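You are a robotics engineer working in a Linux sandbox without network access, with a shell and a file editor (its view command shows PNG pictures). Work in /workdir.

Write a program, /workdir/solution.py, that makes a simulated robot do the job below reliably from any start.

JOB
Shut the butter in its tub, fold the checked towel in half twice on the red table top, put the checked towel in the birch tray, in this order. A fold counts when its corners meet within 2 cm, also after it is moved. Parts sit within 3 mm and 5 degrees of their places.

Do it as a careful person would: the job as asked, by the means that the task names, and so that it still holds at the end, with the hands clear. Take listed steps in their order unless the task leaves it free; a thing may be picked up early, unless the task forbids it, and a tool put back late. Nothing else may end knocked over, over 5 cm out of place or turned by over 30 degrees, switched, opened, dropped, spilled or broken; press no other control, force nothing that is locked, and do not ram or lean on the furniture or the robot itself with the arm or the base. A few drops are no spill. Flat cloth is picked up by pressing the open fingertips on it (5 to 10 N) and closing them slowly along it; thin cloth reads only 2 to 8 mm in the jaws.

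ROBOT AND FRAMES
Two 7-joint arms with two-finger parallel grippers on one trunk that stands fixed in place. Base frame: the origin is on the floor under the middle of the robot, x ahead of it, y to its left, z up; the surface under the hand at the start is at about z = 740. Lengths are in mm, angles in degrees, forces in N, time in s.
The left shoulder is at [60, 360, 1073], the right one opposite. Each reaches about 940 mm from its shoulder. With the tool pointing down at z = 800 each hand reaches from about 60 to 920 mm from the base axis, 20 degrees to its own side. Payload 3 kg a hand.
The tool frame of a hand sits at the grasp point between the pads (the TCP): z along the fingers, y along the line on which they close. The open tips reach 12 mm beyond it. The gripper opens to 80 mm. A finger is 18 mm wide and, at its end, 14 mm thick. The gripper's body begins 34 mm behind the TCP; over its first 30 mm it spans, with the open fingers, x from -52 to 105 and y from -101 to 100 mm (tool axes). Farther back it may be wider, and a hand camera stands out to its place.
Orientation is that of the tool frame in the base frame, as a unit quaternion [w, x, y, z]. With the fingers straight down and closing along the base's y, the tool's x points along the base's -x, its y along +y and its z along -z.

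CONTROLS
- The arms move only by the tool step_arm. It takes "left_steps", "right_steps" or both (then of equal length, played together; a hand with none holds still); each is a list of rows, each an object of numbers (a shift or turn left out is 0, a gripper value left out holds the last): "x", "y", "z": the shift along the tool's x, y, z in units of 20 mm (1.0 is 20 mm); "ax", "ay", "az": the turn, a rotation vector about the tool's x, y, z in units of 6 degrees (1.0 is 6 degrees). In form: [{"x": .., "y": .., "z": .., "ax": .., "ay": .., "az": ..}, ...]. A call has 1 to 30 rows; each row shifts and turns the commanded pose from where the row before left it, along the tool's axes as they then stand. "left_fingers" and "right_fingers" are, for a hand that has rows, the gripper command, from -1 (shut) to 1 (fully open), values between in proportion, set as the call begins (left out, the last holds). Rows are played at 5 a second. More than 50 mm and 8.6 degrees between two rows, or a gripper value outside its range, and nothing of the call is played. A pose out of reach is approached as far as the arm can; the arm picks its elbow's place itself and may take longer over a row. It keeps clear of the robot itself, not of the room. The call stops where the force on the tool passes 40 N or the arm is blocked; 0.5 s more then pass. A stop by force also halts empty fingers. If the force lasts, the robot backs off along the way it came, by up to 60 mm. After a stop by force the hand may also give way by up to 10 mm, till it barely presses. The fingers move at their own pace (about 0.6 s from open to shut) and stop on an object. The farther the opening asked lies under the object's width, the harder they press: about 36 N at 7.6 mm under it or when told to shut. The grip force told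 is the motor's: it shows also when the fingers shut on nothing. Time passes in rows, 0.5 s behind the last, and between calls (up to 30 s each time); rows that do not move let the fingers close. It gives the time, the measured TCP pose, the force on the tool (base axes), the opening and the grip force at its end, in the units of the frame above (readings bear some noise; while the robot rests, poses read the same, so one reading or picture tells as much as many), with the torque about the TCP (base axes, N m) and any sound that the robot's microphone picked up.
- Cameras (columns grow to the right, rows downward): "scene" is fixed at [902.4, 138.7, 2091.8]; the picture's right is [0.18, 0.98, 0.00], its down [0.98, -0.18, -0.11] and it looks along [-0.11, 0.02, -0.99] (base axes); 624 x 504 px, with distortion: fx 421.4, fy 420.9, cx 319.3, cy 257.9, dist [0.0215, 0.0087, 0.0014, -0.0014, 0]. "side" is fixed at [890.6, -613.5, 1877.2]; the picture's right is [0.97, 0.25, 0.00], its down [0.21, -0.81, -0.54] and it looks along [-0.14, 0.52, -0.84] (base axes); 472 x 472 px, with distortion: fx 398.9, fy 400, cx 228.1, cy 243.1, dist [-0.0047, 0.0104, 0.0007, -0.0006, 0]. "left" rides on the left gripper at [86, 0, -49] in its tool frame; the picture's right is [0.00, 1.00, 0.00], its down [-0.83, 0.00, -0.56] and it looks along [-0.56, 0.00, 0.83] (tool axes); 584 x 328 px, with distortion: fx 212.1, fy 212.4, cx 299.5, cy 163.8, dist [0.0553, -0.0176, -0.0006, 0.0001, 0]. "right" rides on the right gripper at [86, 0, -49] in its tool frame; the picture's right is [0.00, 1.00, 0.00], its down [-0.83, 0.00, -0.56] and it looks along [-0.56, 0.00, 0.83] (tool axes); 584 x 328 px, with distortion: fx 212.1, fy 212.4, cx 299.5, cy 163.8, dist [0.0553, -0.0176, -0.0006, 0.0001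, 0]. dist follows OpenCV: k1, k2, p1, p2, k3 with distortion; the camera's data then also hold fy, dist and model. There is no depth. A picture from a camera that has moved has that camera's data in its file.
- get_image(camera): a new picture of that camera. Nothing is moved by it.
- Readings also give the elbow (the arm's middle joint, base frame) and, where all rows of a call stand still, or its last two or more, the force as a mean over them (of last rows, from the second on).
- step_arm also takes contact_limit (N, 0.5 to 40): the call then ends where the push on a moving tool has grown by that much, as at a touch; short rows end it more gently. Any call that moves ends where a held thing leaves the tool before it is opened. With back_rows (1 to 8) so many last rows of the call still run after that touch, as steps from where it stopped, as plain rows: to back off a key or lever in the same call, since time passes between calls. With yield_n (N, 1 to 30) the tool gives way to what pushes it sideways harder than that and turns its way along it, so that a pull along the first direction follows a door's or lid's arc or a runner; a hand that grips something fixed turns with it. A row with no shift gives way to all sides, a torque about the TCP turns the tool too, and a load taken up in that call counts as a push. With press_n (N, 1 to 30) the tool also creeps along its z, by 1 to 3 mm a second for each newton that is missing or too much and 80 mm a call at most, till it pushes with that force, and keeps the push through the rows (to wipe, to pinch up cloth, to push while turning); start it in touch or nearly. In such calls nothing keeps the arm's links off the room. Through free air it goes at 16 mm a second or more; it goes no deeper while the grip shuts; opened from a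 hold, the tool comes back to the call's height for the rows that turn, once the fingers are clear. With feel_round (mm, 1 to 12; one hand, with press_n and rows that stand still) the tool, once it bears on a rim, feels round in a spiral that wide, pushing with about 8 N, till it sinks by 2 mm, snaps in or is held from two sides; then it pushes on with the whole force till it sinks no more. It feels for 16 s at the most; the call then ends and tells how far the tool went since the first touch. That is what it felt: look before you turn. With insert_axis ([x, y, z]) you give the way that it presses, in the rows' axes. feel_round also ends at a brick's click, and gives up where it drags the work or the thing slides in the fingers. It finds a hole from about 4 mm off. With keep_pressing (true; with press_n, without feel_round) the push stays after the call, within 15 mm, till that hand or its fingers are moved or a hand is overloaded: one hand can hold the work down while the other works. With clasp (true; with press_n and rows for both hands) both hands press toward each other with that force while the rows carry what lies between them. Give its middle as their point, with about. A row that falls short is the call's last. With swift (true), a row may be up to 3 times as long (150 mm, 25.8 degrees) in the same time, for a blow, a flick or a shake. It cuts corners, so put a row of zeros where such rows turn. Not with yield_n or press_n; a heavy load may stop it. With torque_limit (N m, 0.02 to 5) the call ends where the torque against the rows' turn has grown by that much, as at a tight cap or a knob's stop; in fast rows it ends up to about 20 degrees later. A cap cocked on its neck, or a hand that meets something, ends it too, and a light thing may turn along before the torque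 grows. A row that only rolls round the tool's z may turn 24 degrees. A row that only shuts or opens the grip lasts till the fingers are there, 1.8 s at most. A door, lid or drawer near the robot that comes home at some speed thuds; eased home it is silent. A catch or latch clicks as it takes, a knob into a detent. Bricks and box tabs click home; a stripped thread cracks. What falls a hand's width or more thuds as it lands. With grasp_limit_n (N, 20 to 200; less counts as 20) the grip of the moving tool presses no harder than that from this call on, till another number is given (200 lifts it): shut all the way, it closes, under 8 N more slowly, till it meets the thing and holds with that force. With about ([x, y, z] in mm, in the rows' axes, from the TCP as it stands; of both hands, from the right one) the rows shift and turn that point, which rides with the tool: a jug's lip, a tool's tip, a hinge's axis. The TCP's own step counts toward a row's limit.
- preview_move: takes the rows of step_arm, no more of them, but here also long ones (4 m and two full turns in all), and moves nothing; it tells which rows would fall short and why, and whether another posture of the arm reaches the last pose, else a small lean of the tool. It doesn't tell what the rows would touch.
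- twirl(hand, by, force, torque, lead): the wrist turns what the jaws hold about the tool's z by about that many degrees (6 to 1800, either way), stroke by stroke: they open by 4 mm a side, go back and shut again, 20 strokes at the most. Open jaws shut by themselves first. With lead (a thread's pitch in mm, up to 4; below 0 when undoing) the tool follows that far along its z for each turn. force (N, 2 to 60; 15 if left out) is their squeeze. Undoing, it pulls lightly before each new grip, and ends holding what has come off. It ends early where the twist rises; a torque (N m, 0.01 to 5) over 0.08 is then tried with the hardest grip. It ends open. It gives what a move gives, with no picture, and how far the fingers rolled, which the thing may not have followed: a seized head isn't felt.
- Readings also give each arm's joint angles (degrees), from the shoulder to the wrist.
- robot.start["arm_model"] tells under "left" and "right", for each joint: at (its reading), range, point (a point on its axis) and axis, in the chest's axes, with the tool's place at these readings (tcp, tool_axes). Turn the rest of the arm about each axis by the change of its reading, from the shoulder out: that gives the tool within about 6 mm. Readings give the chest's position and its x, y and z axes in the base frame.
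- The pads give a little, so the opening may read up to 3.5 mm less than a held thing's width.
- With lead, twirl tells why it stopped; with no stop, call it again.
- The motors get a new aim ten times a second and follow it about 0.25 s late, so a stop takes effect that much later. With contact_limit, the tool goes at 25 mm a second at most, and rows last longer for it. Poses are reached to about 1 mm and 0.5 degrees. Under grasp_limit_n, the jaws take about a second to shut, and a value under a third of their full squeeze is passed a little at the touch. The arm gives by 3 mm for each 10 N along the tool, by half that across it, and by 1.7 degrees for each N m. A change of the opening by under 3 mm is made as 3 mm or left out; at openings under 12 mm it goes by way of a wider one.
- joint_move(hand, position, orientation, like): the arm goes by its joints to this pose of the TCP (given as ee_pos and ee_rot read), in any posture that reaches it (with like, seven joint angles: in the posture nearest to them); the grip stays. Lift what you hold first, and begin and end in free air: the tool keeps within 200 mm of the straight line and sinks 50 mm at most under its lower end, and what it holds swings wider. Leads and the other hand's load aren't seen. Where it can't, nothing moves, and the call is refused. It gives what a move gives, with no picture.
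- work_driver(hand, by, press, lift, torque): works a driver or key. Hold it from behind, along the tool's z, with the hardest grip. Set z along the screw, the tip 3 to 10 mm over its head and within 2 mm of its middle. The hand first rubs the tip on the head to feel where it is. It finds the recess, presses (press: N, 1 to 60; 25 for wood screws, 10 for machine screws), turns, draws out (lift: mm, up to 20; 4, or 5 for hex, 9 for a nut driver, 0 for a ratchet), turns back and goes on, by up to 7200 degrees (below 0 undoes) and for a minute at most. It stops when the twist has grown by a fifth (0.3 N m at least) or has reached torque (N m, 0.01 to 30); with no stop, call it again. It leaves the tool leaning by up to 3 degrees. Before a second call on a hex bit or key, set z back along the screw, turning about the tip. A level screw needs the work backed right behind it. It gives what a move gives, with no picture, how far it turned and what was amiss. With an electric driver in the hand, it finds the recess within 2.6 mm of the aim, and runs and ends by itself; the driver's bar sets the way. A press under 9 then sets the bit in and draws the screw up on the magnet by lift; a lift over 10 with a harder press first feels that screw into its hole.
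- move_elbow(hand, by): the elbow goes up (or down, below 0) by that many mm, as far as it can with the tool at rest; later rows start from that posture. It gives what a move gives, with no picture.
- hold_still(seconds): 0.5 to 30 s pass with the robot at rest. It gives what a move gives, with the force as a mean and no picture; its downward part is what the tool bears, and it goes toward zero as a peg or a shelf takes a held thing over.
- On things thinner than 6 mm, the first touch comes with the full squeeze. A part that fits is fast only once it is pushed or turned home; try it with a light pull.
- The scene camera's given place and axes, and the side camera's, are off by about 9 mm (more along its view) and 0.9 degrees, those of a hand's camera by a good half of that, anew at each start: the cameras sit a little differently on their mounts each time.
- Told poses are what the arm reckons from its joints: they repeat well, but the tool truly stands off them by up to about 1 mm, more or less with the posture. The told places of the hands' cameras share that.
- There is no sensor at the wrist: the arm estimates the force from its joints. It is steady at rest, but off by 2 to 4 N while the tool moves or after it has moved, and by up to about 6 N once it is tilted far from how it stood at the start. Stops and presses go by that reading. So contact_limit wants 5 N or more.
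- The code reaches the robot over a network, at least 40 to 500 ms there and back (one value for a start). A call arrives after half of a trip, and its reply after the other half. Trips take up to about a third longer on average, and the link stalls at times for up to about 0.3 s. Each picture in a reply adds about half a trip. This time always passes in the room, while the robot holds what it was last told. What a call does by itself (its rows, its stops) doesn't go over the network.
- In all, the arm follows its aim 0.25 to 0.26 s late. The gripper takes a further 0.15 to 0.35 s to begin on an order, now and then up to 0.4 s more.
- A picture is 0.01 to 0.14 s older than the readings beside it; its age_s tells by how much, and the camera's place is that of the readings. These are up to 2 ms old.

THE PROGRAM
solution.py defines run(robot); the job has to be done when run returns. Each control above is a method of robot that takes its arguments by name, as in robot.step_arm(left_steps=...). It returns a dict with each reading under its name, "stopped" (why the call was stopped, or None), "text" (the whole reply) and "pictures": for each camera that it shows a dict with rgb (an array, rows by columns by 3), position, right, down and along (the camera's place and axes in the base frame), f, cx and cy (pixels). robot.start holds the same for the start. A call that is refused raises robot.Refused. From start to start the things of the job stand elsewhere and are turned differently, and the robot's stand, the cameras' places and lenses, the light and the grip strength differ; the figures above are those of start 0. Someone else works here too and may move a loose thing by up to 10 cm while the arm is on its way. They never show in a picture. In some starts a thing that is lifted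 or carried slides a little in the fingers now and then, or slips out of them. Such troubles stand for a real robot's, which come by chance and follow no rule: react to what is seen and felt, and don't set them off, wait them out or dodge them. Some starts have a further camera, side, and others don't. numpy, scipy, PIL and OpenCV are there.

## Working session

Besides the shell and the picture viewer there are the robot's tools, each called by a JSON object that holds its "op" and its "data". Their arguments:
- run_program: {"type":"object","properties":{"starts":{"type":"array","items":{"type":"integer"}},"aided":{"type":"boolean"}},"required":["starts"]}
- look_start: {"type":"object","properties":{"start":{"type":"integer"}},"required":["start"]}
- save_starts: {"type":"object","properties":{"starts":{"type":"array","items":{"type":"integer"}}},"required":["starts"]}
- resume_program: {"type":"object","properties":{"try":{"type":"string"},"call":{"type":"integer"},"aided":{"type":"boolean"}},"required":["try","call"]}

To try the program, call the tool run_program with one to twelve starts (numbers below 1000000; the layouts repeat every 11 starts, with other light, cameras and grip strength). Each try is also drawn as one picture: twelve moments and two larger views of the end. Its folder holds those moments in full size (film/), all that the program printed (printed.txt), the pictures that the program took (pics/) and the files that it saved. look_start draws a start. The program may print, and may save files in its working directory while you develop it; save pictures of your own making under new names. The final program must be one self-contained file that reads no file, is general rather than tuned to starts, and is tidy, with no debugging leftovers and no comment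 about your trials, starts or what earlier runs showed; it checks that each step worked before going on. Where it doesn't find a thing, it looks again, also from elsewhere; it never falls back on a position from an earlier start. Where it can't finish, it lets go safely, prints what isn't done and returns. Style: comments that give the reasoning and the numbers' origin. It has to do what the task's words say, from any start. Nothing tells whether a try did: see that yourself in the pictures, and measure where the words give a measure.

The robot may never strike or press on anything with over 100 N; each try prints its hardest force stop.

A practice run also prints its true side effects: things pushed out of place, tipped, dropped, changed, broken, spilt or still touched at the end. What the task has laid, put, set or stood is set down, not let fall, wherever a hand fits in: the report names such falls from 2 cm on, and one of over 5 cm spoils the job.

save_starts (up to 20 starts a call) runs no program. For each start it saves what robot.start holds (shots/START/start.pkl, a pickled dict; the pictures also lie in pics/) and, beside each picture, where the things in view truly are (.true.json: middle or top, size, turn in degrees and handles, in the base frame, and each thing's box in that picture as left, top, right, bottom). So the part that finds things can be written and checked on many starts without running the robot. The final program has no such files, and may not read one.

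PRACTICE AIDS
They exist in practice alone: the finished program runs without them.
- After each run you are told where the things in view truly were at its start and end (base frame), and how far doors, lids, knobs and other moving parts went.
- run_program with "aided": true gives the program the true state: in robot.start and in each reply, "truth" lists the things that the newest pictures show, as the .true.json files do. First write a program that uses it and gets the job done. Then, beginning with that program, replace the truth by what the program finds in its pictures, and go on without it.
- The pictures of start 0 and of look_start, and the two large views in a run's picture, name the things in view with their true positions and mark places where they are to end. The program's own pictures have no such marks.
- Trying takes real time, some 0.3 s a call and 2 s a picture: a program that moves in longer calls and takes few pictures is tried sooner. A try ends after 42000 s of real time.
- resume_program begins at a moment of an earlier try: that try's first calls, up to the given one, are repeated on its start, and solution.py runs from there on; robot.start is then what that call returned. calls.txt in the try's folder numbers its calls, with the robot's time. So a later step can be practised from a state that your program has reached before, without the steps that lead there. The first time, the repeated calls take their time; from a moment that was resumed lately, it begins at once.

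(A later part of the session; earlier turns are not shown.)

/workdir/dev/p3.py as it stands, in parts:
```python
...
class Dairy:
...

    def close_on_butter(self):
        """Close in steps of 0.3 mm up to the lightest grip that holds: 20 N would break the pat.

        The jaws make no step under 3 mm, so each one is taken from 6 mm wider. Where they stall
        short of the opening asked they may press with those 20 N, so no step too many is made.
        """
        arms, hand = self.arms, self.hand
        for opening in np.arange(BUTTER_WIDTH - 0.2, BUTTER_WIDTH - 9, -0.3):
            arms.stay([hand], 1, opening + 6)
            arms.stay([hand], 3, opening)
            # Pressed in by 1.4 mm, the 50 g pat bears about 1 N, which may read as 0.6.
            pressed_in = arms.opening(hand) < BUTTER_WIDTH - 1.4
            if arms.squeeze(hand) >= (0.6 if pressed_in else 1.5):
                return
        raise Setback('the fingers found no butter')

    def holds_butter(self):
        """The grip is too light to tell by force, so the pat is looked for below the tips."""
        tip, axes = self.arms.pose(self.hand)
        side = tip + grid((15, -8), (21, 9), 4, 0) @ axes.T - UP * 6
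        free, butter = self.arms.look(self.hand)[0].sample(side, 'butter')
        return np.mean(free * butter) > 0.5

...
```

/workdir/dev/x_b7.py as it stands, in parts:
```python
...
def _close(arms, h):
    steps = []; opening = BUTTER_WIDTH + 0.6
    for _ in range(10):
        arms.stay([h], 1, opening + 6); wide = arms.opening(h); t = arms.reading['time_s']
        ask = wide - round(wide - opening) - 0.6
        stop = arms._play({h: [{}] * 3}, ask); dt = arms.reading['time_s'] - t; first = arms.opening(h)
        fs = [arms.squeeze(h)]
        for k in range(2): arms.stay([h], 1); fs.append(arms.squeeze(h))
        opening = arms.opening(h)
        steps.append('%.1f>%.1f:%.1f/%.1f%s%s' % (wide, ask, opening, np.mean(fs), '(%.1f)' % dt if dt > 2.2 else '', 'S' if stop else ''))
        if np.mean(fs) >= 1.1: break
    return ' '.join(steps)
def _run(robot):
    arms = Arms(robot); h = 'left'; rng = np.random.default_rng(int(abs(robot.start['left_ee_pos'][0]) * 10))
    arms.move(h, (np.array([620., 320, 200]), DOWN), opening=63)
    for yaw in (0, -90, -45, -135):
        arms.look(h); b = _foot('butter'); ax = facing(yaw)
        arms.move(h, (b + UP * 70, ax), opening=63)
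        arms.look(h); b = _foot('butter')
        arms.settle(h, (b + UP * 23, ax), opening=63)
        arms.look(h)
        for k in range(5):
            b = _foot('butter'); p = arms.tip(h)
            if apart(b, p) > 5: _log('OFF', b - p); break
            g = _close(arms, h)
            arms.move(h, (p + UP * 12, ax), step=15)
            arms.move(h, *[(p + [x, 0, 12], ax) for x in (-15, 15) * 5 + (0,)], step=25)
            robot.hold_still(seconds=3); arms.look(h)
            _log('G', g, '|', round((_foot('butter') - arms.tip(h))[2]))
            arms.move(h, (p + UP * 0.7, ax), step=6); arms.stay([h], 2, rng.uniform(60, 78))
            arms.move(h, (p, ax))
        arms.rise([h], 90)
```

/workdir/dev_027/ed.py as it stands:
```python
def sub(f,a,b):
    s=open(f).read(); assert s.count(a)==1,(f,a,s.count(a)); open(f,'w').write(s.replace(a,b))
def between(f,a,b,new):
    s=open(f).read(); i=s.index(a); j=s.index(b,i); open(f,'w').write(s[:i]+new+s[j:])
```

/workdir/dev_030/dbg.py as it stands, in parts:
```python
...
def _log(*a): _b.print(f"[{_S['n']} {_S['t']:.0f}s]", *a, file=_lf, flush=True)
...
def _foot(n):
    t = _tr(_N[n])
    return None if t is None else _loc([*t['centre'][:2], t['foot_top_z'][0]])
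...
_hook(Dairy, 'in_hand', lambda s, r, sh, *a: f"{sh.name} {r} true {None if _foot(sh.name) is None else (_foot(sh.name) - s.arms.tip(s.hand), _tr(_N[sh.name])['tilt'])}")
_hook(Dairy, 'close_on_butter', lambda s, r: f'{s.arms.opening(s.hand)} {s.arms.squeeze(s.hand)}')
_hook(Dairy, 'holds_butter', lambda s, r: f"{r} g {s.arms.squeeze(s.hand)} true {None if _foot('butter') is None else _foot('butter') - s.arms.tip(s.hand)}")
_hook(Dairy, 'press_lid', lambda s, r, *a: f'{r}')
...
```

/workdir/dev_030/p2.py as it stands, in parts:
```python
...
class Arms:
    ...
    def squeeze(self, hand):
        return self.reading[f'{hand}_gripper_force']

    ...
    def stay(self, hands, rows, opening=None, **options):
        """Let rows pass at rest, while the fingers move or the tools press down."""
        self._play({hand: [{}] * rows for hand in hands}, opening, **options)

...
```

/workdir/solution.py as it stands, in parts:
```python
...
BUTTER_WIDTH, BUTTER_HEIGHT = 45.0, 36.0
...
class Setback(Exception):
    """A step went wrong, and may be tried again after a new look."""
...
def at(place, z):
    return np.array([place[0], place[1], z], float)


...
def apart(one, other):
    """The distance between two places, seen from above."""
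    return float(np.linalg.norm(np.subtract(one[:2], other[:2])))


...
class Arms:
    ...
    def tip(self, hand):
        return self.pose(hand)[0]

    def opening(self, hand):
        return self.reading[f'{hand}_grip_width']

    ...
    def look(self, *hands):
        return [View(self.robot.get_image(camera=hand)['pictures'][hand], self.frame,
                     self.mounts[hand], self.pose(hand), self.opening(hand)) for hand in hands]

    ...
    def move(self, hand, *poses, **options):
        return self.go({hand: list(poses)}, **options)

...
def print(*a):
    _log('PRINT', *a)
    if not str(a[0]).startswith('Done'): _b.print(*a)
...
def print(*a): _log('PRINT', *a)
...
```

```bash
cd /workdir; cp dev/final_a.py solution.py; python3 - <<'EOF'
import glob,re
for d in sorted(glob.glob('runs/041_start*')):
    out=[]
    for l in open(d+'/log.txt'):
        if '] G ' in l:
            st, z = l.split('] G ')[1].split(' | ')
            st = st.split()
            out.append(f"{len(st)}:" + ','.join(s.split('>')[1] for s in st[-2:]) + ('' if int(z) > -28 else ' LOST'))
        elif 'OFF' in l: out.append('OFF')
    print(d, ' | '.join(out))
EOF
```

```text
runs/041_start107 10:45.5:46.0/0.1,45.5:46.0/0.1 LOST | 10:45.5:46.0/0.0,45.5:46.0/0.0 LOST | 10:45.5:46.0/0.0,45.5:46.0/0.1 LOST | 10:45.5:46.0/0.1,45.5:46.0/0.1 LOST | 10:45.5:46.0/0.0,45.5:46.0/0.1 LOST | 10:45.5:46.0/0.0,45.5:46.0/0.1 LOST | OFF | 3:44.5:44.3/0.7,43.6:43.5/1.2 | 2:44.9:44.5/0.3,43.9:43.7/1.1 | 3:44.1:43.9/0.8,43.4:43.3/1.4S | 3:43.8:43.5/0.6,43.0:43.1/2.1S | 3:44.5:44.3/0.5,43.6:43.5/1.1 | 3:43.9:43.7/1.0,43.2:43.1/1.7S | 2:44.5:44.3/0.5,43.6:43.5/1.3 | 2:44.9:44.5/0.4,43.9:43.7/1.1 | 3:44.1:43.9/0.4,43.4:43.3/1.6S | 2:44.7:44.5/0.5,43.8:43.5/1.2
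runs/041_start12 3:44.4:44.0/0.1,43.4:43.4/1.1 | 3:43.7:43.4/0.9,42.9:42.8/2.1S | 4:43.4:43.2/0.9,42.5:42.7/1.7S | 3:44.1:43.7/0.3,43.0:43.0/1.4 | 4:43.4:43.4/0.9,42.7:42.7/1.9S | 3:44.1:43.9/0.6,43.2:43.2/1.3 | 3:43.6:43.4/0.6,42.7:42.8/1.6S | 10:45.3:45.7/0.0,45.3:45.7/0.0 LOST | OFF | 10:45.3:45.7/0.1,45.3:45.7/0.0 LOST | OFF | 10:45.3:45.7/0.0,45.3:45.7/0.1 LOST | OFF
runs/041_start21 10:45.5:45.8/0.0,45.5:45.8/0.1 LOST | 10:45.5:45.8/0.1,45.5:45.8/0.1 LOST | 10:45.5:45.8/0.1,45.5:45.8/0.1 LOST | 10:45.5:45.8/0.0,45.5:45.8/0.1 LOST | 10:45.5:45.8/0.0,45.5:45.8/0.1 LOST | 10:45.5:45.8/0.1,45.5:45.8/0.1 LOST | OFF | 4:43.4:43.8/0.9,43.1:43.4/1.8 | 3:43.8:43.8/0.7,43.4:43.8/1.2 LOST | OFF | 4:43.4:43.4/0.8,42.7:43.0/1.5 | 3:43.4:43.8/0.5,43.1:43.8/5.6(2.3) LOST | OFF
runs/041_start22 10:45.5:45.9/0.0,45.5:45.9/0.1 LOST | 10:45.5:45.9/0.0,45.5:45.9/0.1 LOST | 10:45.5:45.9/0.0,45.5:45.9/0.1 LOST | 10:45.5:45.9/0.0,45.5:45.9/0.0 LOST | 10:45.5:45.9/0.1,45.5:45.9/0.0 LOST | 10:45.5:45.9/0.0,45.5:45.9/0.0 LOST | OFF | 3:44.4:44.2/0.2,43.5:43.4/1.3 | 3:43.8:43.7/0.7,43.2:43.1/1.9S | 2:44.6:44.2/0.6,43.8:43.7/1.2 | 3:44.1:43.7/0.7,43.2:43.1/1.7S | 2:44.6:44.2/0.5,43.8:43.7/1.2 | 3:44.1:43.7/0.9,43.2:43.1/1.8S | 3:43.8:43.7/0.9,43.0:43.1/1.9S | 3:44.4:44.2/0.5,43.5:43.4/1.5 | 3:43.8:43.7/0.9,43.2:43.1/1.7S | 3:43.8:43.7/1.0,43.0:43.1/2.0S
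runs/041_start37 4:43.6:43.5/1.0,43.0:43.2/1.2 | 10:44.7:45.2/0.0,44.7:45.2/0.0 LOST | 10:44.7:45.2/0.1,44.7:45.2/0.1 LOST | 10:44.7:45.2/0.1,44.7:45.2/0.1 LOST | 10:44.7:45.2/0.0,44.7:45.2/0.1 LOST | 4:43.6:43.5/0.7,43.0:43.2/1.4 | 10:44.7:45.2/0.0,44.7:45.2/0.1 LOST | OFF | 10:44.7:45.2/0.0,44.7:45.2/0.0 LOST | OFF | 10:44.7:45.2/0.1,44.7:45.2/0.1 LOST | OFF
runs/041_start43 10:45.5:45.9/0.1,45.5:45.9/0.0 LOST | 10:45.5:45.9/0.1,45.5:45.9/0.0 LOST | 10:45.5:45.9/0.2,45.5:45.9/0.1 LOST | 10:45.5:45.9/0.1,45.5:45.9/0.1 LOST | 10:45.5:45.9/0.1,45.5:45.9/0.0 LOST | 10:45.5:45.9/0.1,45.5:45.9/0.0 LOST | 10:45.5:45.9/0.0,45.5:45.9/0.1 LOST | 3:44.4:44.0/0.7,43.6:42.1/4.7 | 3:44.4:44.0/0.1,43.6:43.5/1.1 | 10:43.9:44.3/0.1(2.2),43.9:44.3/0.1 LOST | 3:43.9:43.7/0.7,43.1:43.2/2.2S | 10:44.7:45.1/0.0,44.7:45.1/0.1 LOST | 2:44.7:44.3/0.5,43.9:42.7/4.5 | 3:43.9:44.0/1.0,43.4:43.5/2.2S | 2:44.7:44.6/0.5,43.9:43.7/1.2 | 3:44.2:44.0/0.8,43.4:43.5/2.1S | 3:43.9:43.7/1.0,43.1:43.2/2.1S | 10:44.7:45.1/0.1,44.7:45.1/0.1 LOST | OFF
runs/041_start47 10:45.5:45.9/0.1,45.5:45.9/0.1 LOST | 10:45.5:45.9/0.0,45.5:45.9/0.0 LOST | 10:45.5:45.9/0.1,45.5:45.9/0.0 LOST | 10:45.5:45.9/0.0,45.5:45.9/0.1 LOST | 10:45.5:45.9/0.0,45.5:45.9/0.0 LOST | 10:45.5:45.9/0.1,45.5:45.9/0.0 LOST | OFF | 4:44.4:44.0/0.5,43.6:43.5/1.2 | 10:45.0:45.6/0.1,45.0:45.6/0.1 LOST | OFF | 3:43.9:43.7/1.0,43.1:43.2/2.0S | 10:44.7:45.1/0.0,44.7:45.1/0.0 LOST | OFF
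runs/041_start56 4:43.3:43.2/1.0,42.7:42.9/1.8 | 4:43.3:43.2/1.0,42.7:42.9/1.6S | 4:43.3:43.2/0.9,42.7:42.9/1.6S | 4:43.3:43.2/1.0,42.7:42.9/1.5S | 4:43.3:43.2/0.9,42.7:42.9/1.7S | 4:43.3:43.2/0.8,42.7:41.8/3.4 | 4:43.3:43.2/0.8,42.7:42.9/1.8 | 4:43.3:43.2/1.0,42.7:42.9/1.8S | 4:43.3:43.2/0.8,42.7:41.8/3.6 | 4:43.3:43.2/0.6,42.7:42.9/1.6S | 3:44.2:44.1/0.3,43.3:43.5/1.3 | 3:43.9:43.8/0.7,43.0:43.2/1.5 | 2:44.7:44.4/0.6,43.9:42.6/3.0 | 3:43.9:43.8/0.7,43.0:43.2/1.5 | 3:43.6:43.8/1.0,43.0:43.2/1.7 LOST | 10:44.7:45.2/0.1,44.7:45.2/0.0 LOST | OFF
```

```bash
cd /workdir; python3 - <<'EOF'
s = open('dev/x_b7.py').read()
s = s.replace("steps = []; opening = BUTTER_WIDTH + 0.6", "steps = []; opening = BUTTER_WIDTH + 0.6; under = 0.7")
s = s.replace("opening + 6); wide", "opening + 4); wide").replace("- 0.6\n", "- under\n")
s = s.replace("        opening = arms.opening(h)\n", "        under = 0.7 if arms.opening(h) < opening - 0.2 else 1.0; opening = arms.opening(h)\n")
s = s.replace("for k in range(2): arms.stay", "for k in range(2 * (fs[0] > 0.4)): arms.stay")
s = s.replace("for k in range(5):", "for k in range(4):")
s = s.replace("            b = _foot('butter'); p = arms.tip(h)\n            if apart(b, p) > 5: _log('OFF', b - p); break\n", "            b = _foot('butter'); p = at(b, arms.tip(h)[2]) + at(rng.normal(0, 0.8, 2), 0); arms.move(h, (p, ax))\n")
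s = s.replace("            arms.move(h, (p, ax))\n        arms.rise", "            arms.move(h, (p, ax)); arms.look(h)\n        arms.rise")
s = s.replace("(-15, 15) * 5", "(-15, 15) * 3").replace("seconds=3", "seconds=2")
open('dev/x_b8.py', 'w').write(s)
EOF
cat dev/x_b8.py; cat dev/p[1-4].py dev/dbg.py dev/x_b8.py > solution.py
```

```text
# ---- experiment: light grips whose last stroke ends under the opening asked
def print(*a): _log('PRINT', *a)
def _close(arms, h):
    steps = []; opening = BUTTER_WIDTH + 0.6; under = 0.7
    for _ in range(10):
        arms.stay([h], 1, opening + 4); wide = arms.opening(h); t = arms.reading['time_s']
        ask = wide - round(wide - opening) - under
        stop = arms._play({h: [{}] * 3}, ask); dt = arms.reading['time_s'] - t; first = arms.opening(h)
        fs = [arms.squeeze(h)]
        for k in range(2 * (fs[0] > 0.4)): arms.stay([h], 1); fs.append(arms.squeeze(h))
        under = 0.7 if arms.opening(h) < opening - 0.2 else 1.0; opening = arms.opening(h)
        steps.append('%.1f>%.1f:%.1f/%.1f%s%s' % (wide, ask, opening, np.mean(fs), '(%.1f)' % dt if dt > 2.2 else '', 'S' if stop else ''))
        if np.mean(fs) >= 1.1: break
    return ' '.join(steps)
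def _run(robot):
    arms = Arms(robot); h = 'left'; rng = np.random.default_rng(int(abs(robot.start['left_ee_pos'][0]) * 10))
    arms.move(h, (np.array([620., 320, 200]), DOWN), opening=63)
    for yaw in (0, -90, -45, -135):
        arms.look(h); b = _foot('butter'); ax = facing(yaw)
        arms.move(h, (b + UP * 70, ax), opening=63)
        arms.look(h); b = _foot('butter')
        arms.settle(h, (b + UP * 23, ax), opening=63)
        arms.look(h)
        for k in range(4):
            b = _foot('butter'); p = at(b, arms.tip(h)[2]) + at(rng.normal(0, 0.8, 2), 0); arms.move(h, (p, ax))
            g = _close(arms, h)
            arms.move(h, (p + UP * 12, ax), step=15)
            arms.move(h, *[(p + [x, 0, 12], ax) for x in (-15, 15) * 3 + (0,)], step=25)
            robot.hold_still(seconds=2); arms.look(h)
            _log('G', g, '|', round((_foot('butter') - arms.tip(h))[2]))
            arms.move(h, (p + UP * 0.7, ax), step=6); arms.stay([h], 2, rng.uniform(60, 78))
            arms.move(h, (p, ax)); arms.look(h)
        arms.rise([h], 90)
```

{"op": "run_program", "data": {"starts": [12,22,21,43,47,56,107,37], "aided": true}}

```text
start 12: the program ran to its end; ended at 410 s after 331 calls; force stops 0; side effects: none; picture: runs/042_start12/film.png
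truly, at the start (base frame, mm): butter tub middle [860.0, 335.0, 770.0], turned -53.0 degrees; fluted butter pat middle [580.0, 341.0, 766.0], turned -80.0 degrees; butter tub lid middle [719.0, 302.0, 759.0], turned -82.0 degrees; checked towel middle [780.0, -5.0, 742.0], its own corners [[631.0, -233.0, 741.0], [929.0, -232.0, 741.0], [933.0, 224.0, 741.0], [625.0, 224.0, 741.0]], 98% lying open; red table top top [820.0, -55.0, 740.0], turned -90.0 degrees; birch tray top [810.0, -401.0, 745.0], turned -84.0 degrees; round butter board middle [580.0, 341.0, 744.0], turned -80.0 degrees; birch tray middle [810.0, -401.0, 754.0], turned -84.0 degrees
truly, at the end (base frame, mm): butter tub middle [860.0, 335.0, 770.0], turned -53.0 degrees; fluted butter pat middle [579.0, 340.0, 766.0], turned -81.0 degrees; butter tub lid middle [719.0, 302.0, 759.0], turned -82.0 degrees; checked towel middle [780.0, -5.0, 742.0], its own corners [[631.0, -233.0, 741.0], [929.0, -232.0, 741.0], [933.0, 224.0, 741.0], [625.0, 224.0, 741.0]], 98% lying open; red table top top [820.0, -55.0, 740.0], turned -90.0 degrees; birch tray top [810.0, -401.0, 745.0], turned -84.0 degrees; round butter board middle [580.0, 341.0, 744.0], turned -80.0 degrees; birch tray middle [810.0, -401.0, 754.0], turned -84.0 degrees

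start 22: the program ran to its end; ended at 388 s after 336 calls; force stops 0; side effects: none; picture: runs/042_start22/film.png
truly, at the start (base frame, mm): butter tub middle [840.0, 356.0, 770.0], turned -112.0 degrees; fluted butter pat middle [579.0, 287.0, 766.0], turned -77.0 degrees; butter tub lid middle [704.0, 378.0, 759.0], turned -96.0 degrees; checked towel middle [780.0, -5.0, 742.0], its own corners [[631.0, -233.0, 741.0], [929.0, -232.0, 741.0], [933.0, 224.0, 741.0], [625.0, 224.0, 741.0]], 98% lying open; red table top top [820.0, -55.0, 740.0], turned -90.0 degrees; birch tray top [799.0, -399.0, 745.0], turned -93.0 degrees; birch tray middle [799.0, -399.0, 754.0], turned -93.0 degrees
truly, at the end (base frame, mm): butter tub middle [840.0, 356.0, 770.0], turned -112.0 degrees; fluted butter pat middle [577.0, 285.0, 766.0], turned -81.0 degrees; butter tub lid middle [704.0, 378.0, 759.0], turned -96.0 degrees; checked towel middle [780.0, -5.0, 742.0], its own corners [[631.0, -233.0, 741.0], [929.0, -232.0, 741.0], [933.0, 224.0, 741.0], [625.0, 224.0, 741.0]], 98% lying open; red table top top [820.0, -55.0, 740.0], turned -90.0 degrees; birch tray top [799.0, -399.0, 745.0], turned -93.0 degrees; round butter board middle [579.0, 287.0, 744.0], turned -77.0 degrees; birch tray middle [799.0, -399.0, 754.0], turned -93.0 degrees

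start 21: the program ran to its end; ended at 397 s after 339 calls; force stops 0; side effects: none; picture: runs/042_start21/film.png
truly, at the start (base frame, mm): butter tub middle [851.0, 370.0, 770.0], turned -109.0 degrees; fluted butter pat middle [590.0, 354.0, 766.0], turned -101.0 degrees; butter tub lid middle [724.0, 372.0, 759.0], turned -87.0 degrees; checked towel middle [780.0, -5.0, 742.0], its own corners [[631.0, -233.0, 741.0], [929.0, -232.0, 741.0], [933.0, 224.0, 741.0], [625.0, 224.0, 741.0]], 98% lying open; red table top top [820.0, -55.0, 740.0], turned -90.0 degrees; birch tray top [769.0, -416.0, 745.0], turned -88.0 degrees; round butter board middle [590.0, 354.0, 744.0], turned -101.0 degrees; birch tray middle [769.0, -416.0, 754.0], turned -88.0 degrees
truly, at the end (base frame, mm): butter tub middle [851.0, 370.0, 770.0], turned -109.0 degrees; fluted butter pat middle [582.0, 362.0, 766.0], turned -99.0 degrees; butter tub lid middle [724.0, 372.0, 759.0], turned -87.0 degrees; checked towel middle [780.0, -5.0, 742.0], its own corners [[631.0, -233.0, 741.0], [929.0, -232.0, 741.0], [933.0, 224.0, 741.0], [625.0, 224.0, 741.0]], 98% lying open; red table top top [820.0, -55.0, 740.0], turned -90.0 degrees; birch tray top [769.0, -416.0, 745.0], turned -88.0 degrees; round butter board middle [590.0, 354.0, 744.0], turned -101.0 degrees; birch tray middle [769.0, -416.0, 754.0], turned -88.0 degrees

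start 43: the program ran to its end; ended at 465 s after 313 calls; force stops 0; side effects: none; picture: runs/042_start43/film.png
truly, at the start (base frame, mm): butter tub middle [851.0, 370.0, 770.0], turned -109.0 degrees; fluted butter pat middle [590.0, 354.0, 766.0], turned -101.0 degrees; butter tub lid middle [724.0, 372.0, 759.0], turned -87.0 degrees; checked towel middle [780.0, -5.0, 742.0], its own corners [[631.0, -233.0, 741.0], [929.0, -232.0, 741.0], [933.0, 224.0, 741.0], [625.0, 224.0, 741.0]], 98% lying open; red table top top [820.0, -55.0, 740.0], turned -90.0 degrees; birch tray top [769.0, -416.0, 745.0], turned -88.0 degrees; round butter board middle [590.0, 354.0, 744.0], turned -101.0 degrees; birch tray middle [769.0, -416.0, 754.0], turned -88.0 degrees
truly, at the end (base frame, mm): butter tub middle [851.0, 370.0, 770.0], turned -109.0 degrees; fluted butter pat middle [579.0, 357.0, 766.0], turned -99.0 degrees; butter tub lid middle [724.0, 372.0, 759.0], turned -87.0 degrees; checked towel middle [780.0, -5.0, 742.0], its own corners [[631.0, -233.0, 741.0], [929.0, -232.0, 741.0], [933.0, 224.0, 741.0], [625.0, 224.0, 741.0]], 98% lying open; red table top top [820.0, -55.0, 740.0], turned -90.0 degrees; birch tray top [769.0, -416.0, 745.0], turned -88.0 degrees; round butter board middle [590.0, 354.0, 744.0], turned -101.0 degrees; birch tray middle [769.0, -416.0, 754.0], turned -88.0 degrees

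start 47: the program ran to its end; ended at 370 s after 309 calls; force stops 0; side effects: none; picture: runs/042_start47/film.png
truly, at the start (base frame, mm): butter tub middle [850.0, 339.0, 770.0], turned -54.0 degrees; fluted butter pat middle [592.0, 304.0, 766.0], turned -72.0 degrees; butter tub lid middle [711.0, 342.0, 759.0], turned -90.0 degrees; checked towel middle [780.0, -5.0, 742.0], its own corners [[631.0, -233.0, 741.0], [929.0, -232.0, 741.0], [933.0, 224.0, 741.0], [625.0, 224.0, 741.0]], 98% lying open; red table top top [820.0, -55.0, 740.0], turned -90.0 degrees; birch tray top [765.0, -398.0, 745.0], turned -99.0 degrees; round butter board middle [592.0, 304.0, 744.0], turned -72.0 degrees; birch tray middle [765.0, -398.0, 754.0], turned -99.0 degrees
truly, at the end (base frame, mm): butter tub middle [850.0, 339.0, 770.0], turned -54.0 degrees; fluted butter pat middle [589.0, 296.0, 766.0], turned -76.0 degrees; butter tub lid middle [711.0, 342.0, 759.0], turned -90.0 degrees; checked towel middle [780.0, -5.0, 742.0], its own corners [[631.0, -233.0, 741.0], [929.0, -232.0, 741.0], [933.0, 224.0, 741.0], [625.0, 224.0, 741.0]], 98% lying open; red table top top [820.0, -55.0, 740.0], turned -90.0 degrees; birch tray top [765.0, -398.0, 745.0], turned -99.0 degrees; round butter board middle [592.0, 304.0, 744.0], turned -72.0 degrees; birch tray middle [765.0, -398.0, 754.0], turned -99.0 degrees

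start 56: the program ran to its end; ended at 426 s after 339 calls; force stops 0; side effects: none; picture: runs/042_start56/film.png
truly, at the start (base frame, mm): butter tub middle [860.0, 335.0, 770.0], turned -53.0 degrees; fluted butter pat middle [580.0, 341.0, 766.0], turned -80.0 degrees; butter tub lid middle [719.0, 302.0, 759.0], turned -82.0 degrees; checked towel middle [780.0, -5.0, 742.0], its own corners [[631.0, -233.0, 741.0], [929.0, -232.0, 741.0], [933.0, 224.0, 741.0], [625.0, 224.0, 741.0]], 98% lying open; red table top top [820.0, -55.0, 740.0], turned -90.0 degrees; birch tray top [810.0, -401.0, 745.0], turned -84.0 degrees; round butter board middle [580.0, 341.0, 744.0], turned -80.0 degrees; birch tray middle [810.0, -401.0, 754.0], turned -84.0 degrees
truly, at the end (base frame, mm): butter tub middle [860.0, 335.0, 770.0], turned -53.0 degrees; fluted butter pat middle [580.0, 334.0, 766.0], turned -88.0 degrees; butter tub lid middle [719.0, 302.0, 759.0], turned -82.0 degrees; checked towel middle [780.0, -5.0, 742.0], its own corners [[631.0, -233.0, 741.0], [929.0, -232.0, 741.0], [933.0, 224.0, 741.0], [625.0, 224.0, 741.0]], 98% lying open; red table top top [820.0, -55.0, 740.0], turned -90.0 degrees; birch tray top [810.0, -401.0, 745.0], turned -84.0 degrees; round butter board middle [580.0, 340.0, 744.0], turned -80.0 degrees; birch tray middle [810.0, -401.0, 754.0], turned -84.0 degrees

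start 107: the program ran to its end; ended at 409 s after 313 calls; force stops 0; side effects: none; picture: runs/042_start107/film.png
truly, at the start (base frame, mm): butter tub middle [862.0, 368.0, 770.0], turned -68.0 degrees; fluted butter pat middle [590.0, 306.0, 766.0], turned -119.0 degrees; butter tub lid middle [729.0, 362.0, 759.0], turned -79.0 degrees; checked towel middle [780.0, -5.0, 742.0], its own corners [[631.0, -233.0, 741.0], [929.0, -232.0, 741.0], [933.0, 224.0, 741.0], [625.0, 224.0, 741.0]], 98% lying open; red table top top [820.0, -55.0, 740.0], turned -90.0 degrees; birch tray top [692.0, -371.0, 745.0], turned -87.0 degrees; round butter board middle [590.0, 306.0, 744.0], turned -119.0 degrees; birch tray middle [692.0, -371.0, 754.0], turned -87.0 degrees
truly, at the end (base frame, mm): butter tub middle [862.0, 368.0, 770.0], turned -68.0 degrees; fluted butter pat middle [580.0, 303.0, 766.0], turned -119.0 degrees; butter tub lid middle [729.0, 362.0, 759.0], turned -79.0 degrees; checked towel middle [780.0, -5.0, 742.0], its own corners [[631.0, -233.0, 741.0], [929.0, -232.0, 741.0], [933.0, 224.0, 741.0], [625.0, 224.0, 741.0]], 98% lying open; red table top top [820.0, -55.0, 740.0], turned -90.0 degrees; birch tray top [692.0, -371.0, 745.0], turned -87.0 degrees; round butter board middle [590.0, 306.0, 744.0], turned -119.0 degrees; birch tray middle [692.0, -371.0, 754.0], turned -87.0 degrees

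start 37: the program ran to its end; ended at 442 s after 349 calls; force stops 0; side effects: none; picture: runs/042_start37/film.png
truly, at the start (base frame, mm): butter tub middle [853.0, 336.0, 770.0], turned -69.0 degrees; fluted butter pat middle [583.0, 374.0, 766.0], turned -94.0 degrees; butter tub lid middle [711.0, 365.0, 759.0], turned -83.0 degrees; checked towel middle [780.0, -5.0, 742.0], its own corners [[631.0, -233.0, 741.0], [929.0, -232.0, 741.0], [933.0, 224.0, 741.0], [625.0, 224.0, 741.0]], 98% lying open; red table top top [820.0, -55.0, 740.0], turned -90.0 degrees; birch tray top [728.0, -390.0, 745.0], turned -76.0 degrees; round butter board middle [583.0, 374.0, 744.0], turned -94.0 degrees; birch tray middle [728.0, -390.0, 754.0], turned -76.0 degrees
truly, at the end (base frame, mm): butter tub middle [853.0, 336.0, 770.0], turned -69.0 degrees; fluted butter pat middle [576.0, 374.0, 766.0], turned -90.0 degrees; butter tub lid middle [711.0, 365.0, 759.0], turned -83.0 degrees; checked towel middle [780.0, -5.0, 742.0], its own corners [[631.0, -233.0, 741.0], [929.0, -232.0, 741.0], [933.0, 224.0, 741.0], [625.0, 224.0, 741.0]], 98% lying open; red table top top [820.0, -55.0, 740.0], turned -90.0 degrees; birch tray top [728.0, -390.0, 745.0], turned -76.0 degrees; round butter board middle [582.0, 374.0, 744.0], turned -94.0 degrees; birch tray middle [728.0, -390.0, 754.0], turned -76.0 degrees
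```

```bash
cd /workdir; cp dev/final_a.py solution.py; python3 - <<'EOF'
import glob,re
for d in sorted(glob.glob('runs/042_start*')):
    out=[]
    for l in open(d+'/log.txt'):
        if '] G ' in l:
            st, z = l.split('] G ')[1].split(' | ')
            st = st.split()
            out.append(f"{len(st)}:" + st[-1].split('>')[1] + ('' if int(z) > -28 else ' LOST'))
        elif 'OFF' in l: out.append('OFF')
    print(d[9:], ' '.join(out))
EOF
```

```text
start107 3:43.4:43.3/1.2 3:42.8:42.9/1.8S 4:42.4:42.8/1.9 3:43.2:43.1/1.3 3:42.6:42.8/2.0 4:42.4:42.8/2.2 3:43.2:43.1/1.5 3:42.6:42.8/1.9 3:43.4:43.3/1.5 2:43.8:43.5/1.2 3:43.2:43.1/1.6 2:43.6:43.5/1.3 3:43.0:43.1/2.1 3:43.6:43.5/1.1 2:43.8:43.7/1.2 3:43.2:43.3/1.6
start12 4:42.6:42.7/1.7S 4:42.4:42.7/2.4 3:43.1:43.2/1.1 3:42.6:42.8/2.0 3:43.1:43.2/1.6 3:42.6:42.8/1.8 4:42.6:42.7/1.8S 3:43.1:43.0/1.2 4:42.7:43.0/2.4 3:43.4:43.5/1.3 3:43.1:43.2/1.9S 2:43.6:43.5/1.1 3:43.1:43.2/1.6S 3:42.9:43.2/2.1 2:43.6:43.5/1.3 3:43.1:43.2/2.0S
start21 4:42.9:43.0/1.3 3:42.9:43.4/1.5 3:42.9:43.4/1.6 4:42.5:43.0/1.7 4:42.9:43.0/1.3 LOST 4:42.5:43.0/1.4 4:42.5:43.0/1.4 3:42.9:43.0/1.3 2:43.6:43.8/1.1 3:43.2:43.8/1.2 3:43.2:43.8/1.2 3:43.2:43.8/1.4 3:43.2:43.8/1.4 4:42.9:43.4/1.5 3:43.2:43.8/1.2 3:43.2:43.8/1.3
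start22 4:42.6:42.8/2.2 4:42.6:42.6/1.8 3:43.2:43.1/1.3 4:42.6:42.8/1.8 4:42.6:42.6/2.0S 3:43.2:43.1/1.3 4:42.6:42.8/1.6 4:42.6:42.6/1.9S 3:43.2:43.4/1.7S 3:42.9:43.1/1.8 3:42.9:43.1/2.2 3:43.5:43.4/1.2 3:43.2:43.1/1.6S 3:42.9:43.1/2.0 3:43.5:43.4/1.1 2:43.7:43.7/1.3
start37 4:42.9:43.2/1.3 2:43.7:43.8/1.1 3:43.4:43.5/1.2 4:42.6:43.2/1.6 3:42.9:43.2/1.3 3:43.1:43.5/1.3 3:42.9:43.5/1.4 4:42.6:43.2/2.0 3:42.9:43.2/1.2 4:42.9:43.2/1.3 4:42.3:42.9/1.9 LOST 4:42.6:42.9/1.3 4:42.6:42.9/1.3 4:42.6:42.9/1.4 4:42.6:42.9/1.3 4:42.6:42.9/1.2
start43 3:43.4:43.5/1.3 3:42.8:42.9/1.9 4:42.8:42.9/2.4S 3:43.4:43.2/1.5 3:42.8:42.9/1.9S 3:43.4:43.2/1.2 3:42.8:42.9/1.7S 3:43.4:43.2/1.5 2:43.6:43.5/1.7 3:43.1:43.2/2.2 2:43.6:43.7/1.5 3:43.1:43.2/1.9S 2:43.6:43.5/1.3 3:43.1:43.2/2.3 2:43.6:43.5/1.3 3:43.1:43.2/2.1
start47 3:43.4:43.5/1.4 3:43.1:43.2/2.2S 2:43.6:43.5/1.1 3:43.1:43.2/1.7S 2:43.6:43.5/1.1 3:43.1:43.2/1.9 3:42.8:43.2/2.1 2:43.6:43.5/1.3 3:43.1:43.2/1.7S 2:43.6:43.5/1.1 3:43.1:43.2/2.1S 2:43.6:43.5/1.2 3:43.1:43.2/1.9S 3:42.8:42.9/2.2 3:43.4:43.5/1.2 3:42.8:42.1/3.9S
start56 4:42.6:42.9/1.6 4:42.6:42.9/1.5 4:42.6:42.9/2.0 4:42.6:42.9/1.8 4:42.6:42.9/1.9 4:42.6:42.9/1.4 4:42.6:42.9/2.0 3:43.1:43.2/1.2 2:43.7:43.8/1.2 3:43.1:43.5/1.4 3:42.9:43.2/1.2 3:42.9:43.2/1.5 3:42.9:43.2/1.6 3:42.9:43.2/1.8 3:42.9:43.2/1.6 3:42.6:42.9/1.4
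```

```bash
cd /workdir; grep -n "squeeze" dev/p[1-4].py; cat dev/ed.py; cat dev/x_askew.py
```

```text
dev/p2.py:25:    def squeeze(self, hand):
dev/p3.py:237:            if arms.squeeze(hand) >= (0.6 if pressed_in else 1.5):
dev/p4.py:417:            if arms.squeeze(hand) > 1:
def sub(f,a,b):
    s=open(f).read(); assert s.count(a)==1,(f,a,s.count(a)); open(f,'w').write(s.replace(a,b))
def between(f,a,b,new):
    s=open(f).read(); i=s.index(a); j=s.index(b,i); open(f,'w').write(s[:i]+new+s[j:])

# ---- experiment: lay the lid askew on the tub, and let the program recover
TRIES = 14
_cnt = dict(n=0)
_bo = Dairy.bring_over_tub
def _bring(self, z, axes, body, slip):
    place = _bo(self, z, axes, body, slip)
    if body[0] < 40: return place
    _log('OVER', 'lid', _foot('lid'), _tr(_N['lid'])['tilt'], 'tub', _foot('tub'))
    if _cnt['n'] >= _cnt['max']: return place
    _cnt['n'] += 1
    rng = _cnt['rng']; off = rng.uniform(3, 16) * toward(rng.uniform(0, 360))
    self.arms.move(self.hand, (place + at(off, 0), axes))
    self.release_lid(); self.arms.stay([self.hand], 3)
    _log('DROP', off)
    raise Setback('dropped on purpose')
Dairy.bring_over_tub = _bring
def print(*a): _log('PRINT', *a)
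def _run(robot):
    _cnt['rng'] = np.random.default_rng(int(abs(sum(robot.start['pictures']['left']['rgb'].astype(int).ravel()))))
    _cnt['max'] = 3
    arms = Arms(robot)
    table = persist(arms, lambda: survey(arms))
    D = Dairy(arms, table)
    try:
        persist(arms, D.put_butter_in_tub); _log('PRINT Done: put the butter')
        persist(arms, D.shut_tub); _log('PRINT Done: shut', _foot('lid'), _foot('tub'))
    except Failed as e: _log('FAILED', e)
```

```bash
cd /workdir; sed -n 385,453p dev/p4.py
```

```text
            if self.way_into_tray():
                return
            hook = self.tray.centre - [TRAY_SIZE[1] / 2 - 25, 0]
            run_up = margin(self.tray, hook) - TRAY_WALL
            pull_nearer(self.arms, self.carrier, hook, TRAY_FLOOR + 8, run_up + 60)
        raise Setback('the tray stands out of reach')

    def put_in_tray(self):
        if margin(self.tray, self.towel.centre) < 0:
            self.bring_tray_in_reach()
            if margin(self.tray, corners(self.find_towel())).max() < 0:
                self.bring_corner_to_edge()
                self.lift_packet()
                self.lay_in_tray()
        # Sliding it once it touches the tray would drag the tray along.
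        if self.room_in_tray() < -8:
            raise Failed('the towel lies over the rim of the tray')


# ---------------------------------------------------------------------------- the job

def let_go(arms):
    """Set down whatever is still held, and lift the hands clear."""
    def set_down():
        arms.check_load()
        if arms.load:
            arms.load.put_back()

    def open_and_rise():
        arms.load = None
        for hand in HANDS:
            # Opening by a little frees the fingers without their striking the tub's wall.
            if arms.squeeze(hand) > 1:
                arms.stay([hand], 3, arms.opening(hand) + 12)
        arms.rise(HANDS, CLEAR + 40, step=15)

    for step in (set_down, open_and_rise, arms.unwind):
        try:
            step()
        except (Setback, arms.robot.Refused) as trouble:
            print(f'While letting go: {trouble}.')


def persist(arms, step):
    """Do a step, from a new look each time that it goes wrong."""
    for _ in range(TRIES):
        try:
            return step()
        except (Setback, arms.robot.Refused) as trouble:
            print(f'Setback: {trouble}.')
            let_go(arms)
    raise Failed(f'it went wrong {TRIES} times')


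def run(robot):
    arms = Arms(robot)
    undone = ['put the butter in the tub', 'shut the tub', 'fold the towel once',
              'fold it again', 'put it in the tray']
    try:
        table = persist(arms, lambda: survey(arms))
        dairy, laundry = Dairy(arms, table), Laundry(arms, table)
        for step in (dairy.put_butter_in_tub, dairy.shut_tub,
                     laundry.fold_once, laundry.fold_again, laundry.put_in_tray):
            persist(arms, step)
            print(f'Done: {undone.pop(0)}.')
        persist(arms, lambda: park(arms, *HANDS))
    except Failed as trouble:
        let_go(arms)
        print(f"Stopped, because {trouble}. Not done: {'; '.join(undone) or 'park the hands'}.")
```

```bash
cd /workdir; python3 - <<'EOF'
import sys; sys.path.insert(0, 'dev')
from ed import *
between('dev/p3.py', '    def close_on_butter(self):', '    def holds_butter(self):', '''    def close_on_butter(self):
        """Close stroke by stroke up to the lightest grip that holds: 20 N would break the pat.

        The jaws travel whole millimetres, three at the least, and where they stall short of the
        opening asked they may press with those 20 N. So each stroke starts from 4 mm wider, and
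        asks for 0.3 mm less travel than it will make.
        """
        arms, hand = self.arms, self.hand
        opening, gain = BUTTER_WIDTH + 0.6, 0.7
        for _ in range(12):
            arms.stay([hand], 1, opening + 4)
            wide = arms.opening(hand)
            arms.stay([hand], 3, wide - round(wide - opening) - gain)
            if arms.squeeze(hand) >= 1.1:  # twice the weight of the 50 g pat
                return
            # After a stroke that was rounded down, the next asks for the whole millimetre.
            gain = 0.7 if arms.opening(hand) < opening - 0.2 else 1.0
            opening = arms.opening(hand)
        raise Setback('the fingers found no butter')

''')
sub('dev/p2.py', '''    def squeeze(self, hand):
        return self.reading[f'{hand}_gripper_force']
''', '''    def squeeze(self, hand):
        """The grip force as a mean of three readings, since one scatters by 0.4 N."""
        forces = []
        for _ in range(3):
            self.stay([hand], 1)
            forces.append(self.reading[f'{hand}_gripper_force'])
        return np.mean(forces)
''')
sub('dev/p4.py', "if arms.squeeze(hand) > 1:", "if arms.squeeze(hand) > 0.5:")
sub('dev/dbg.py', "f'{s.arms.opening(s.hand)} {s.arms.squeeze(s.hand)}'", "f'{s.arms.opening(s.hand)} {s.arms.reading[s.hand + \"_gripper_force\"]}'")
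sub('dev/dbg.py', "g {s.arms.squeeze(s.hand)} true", "g {s.arms.reading[s.hand + '_gripper_force']} true")
sub('dev/x_askew.py', "rng.uniform(3, 16)", "rng.uniform(8, 18)")
EOF
cat dev/p[1-4].py dev/dbg.py dev/x_askew.py > solution.py; python3 -m py_compile solution.py
```

```text
(no output)
```

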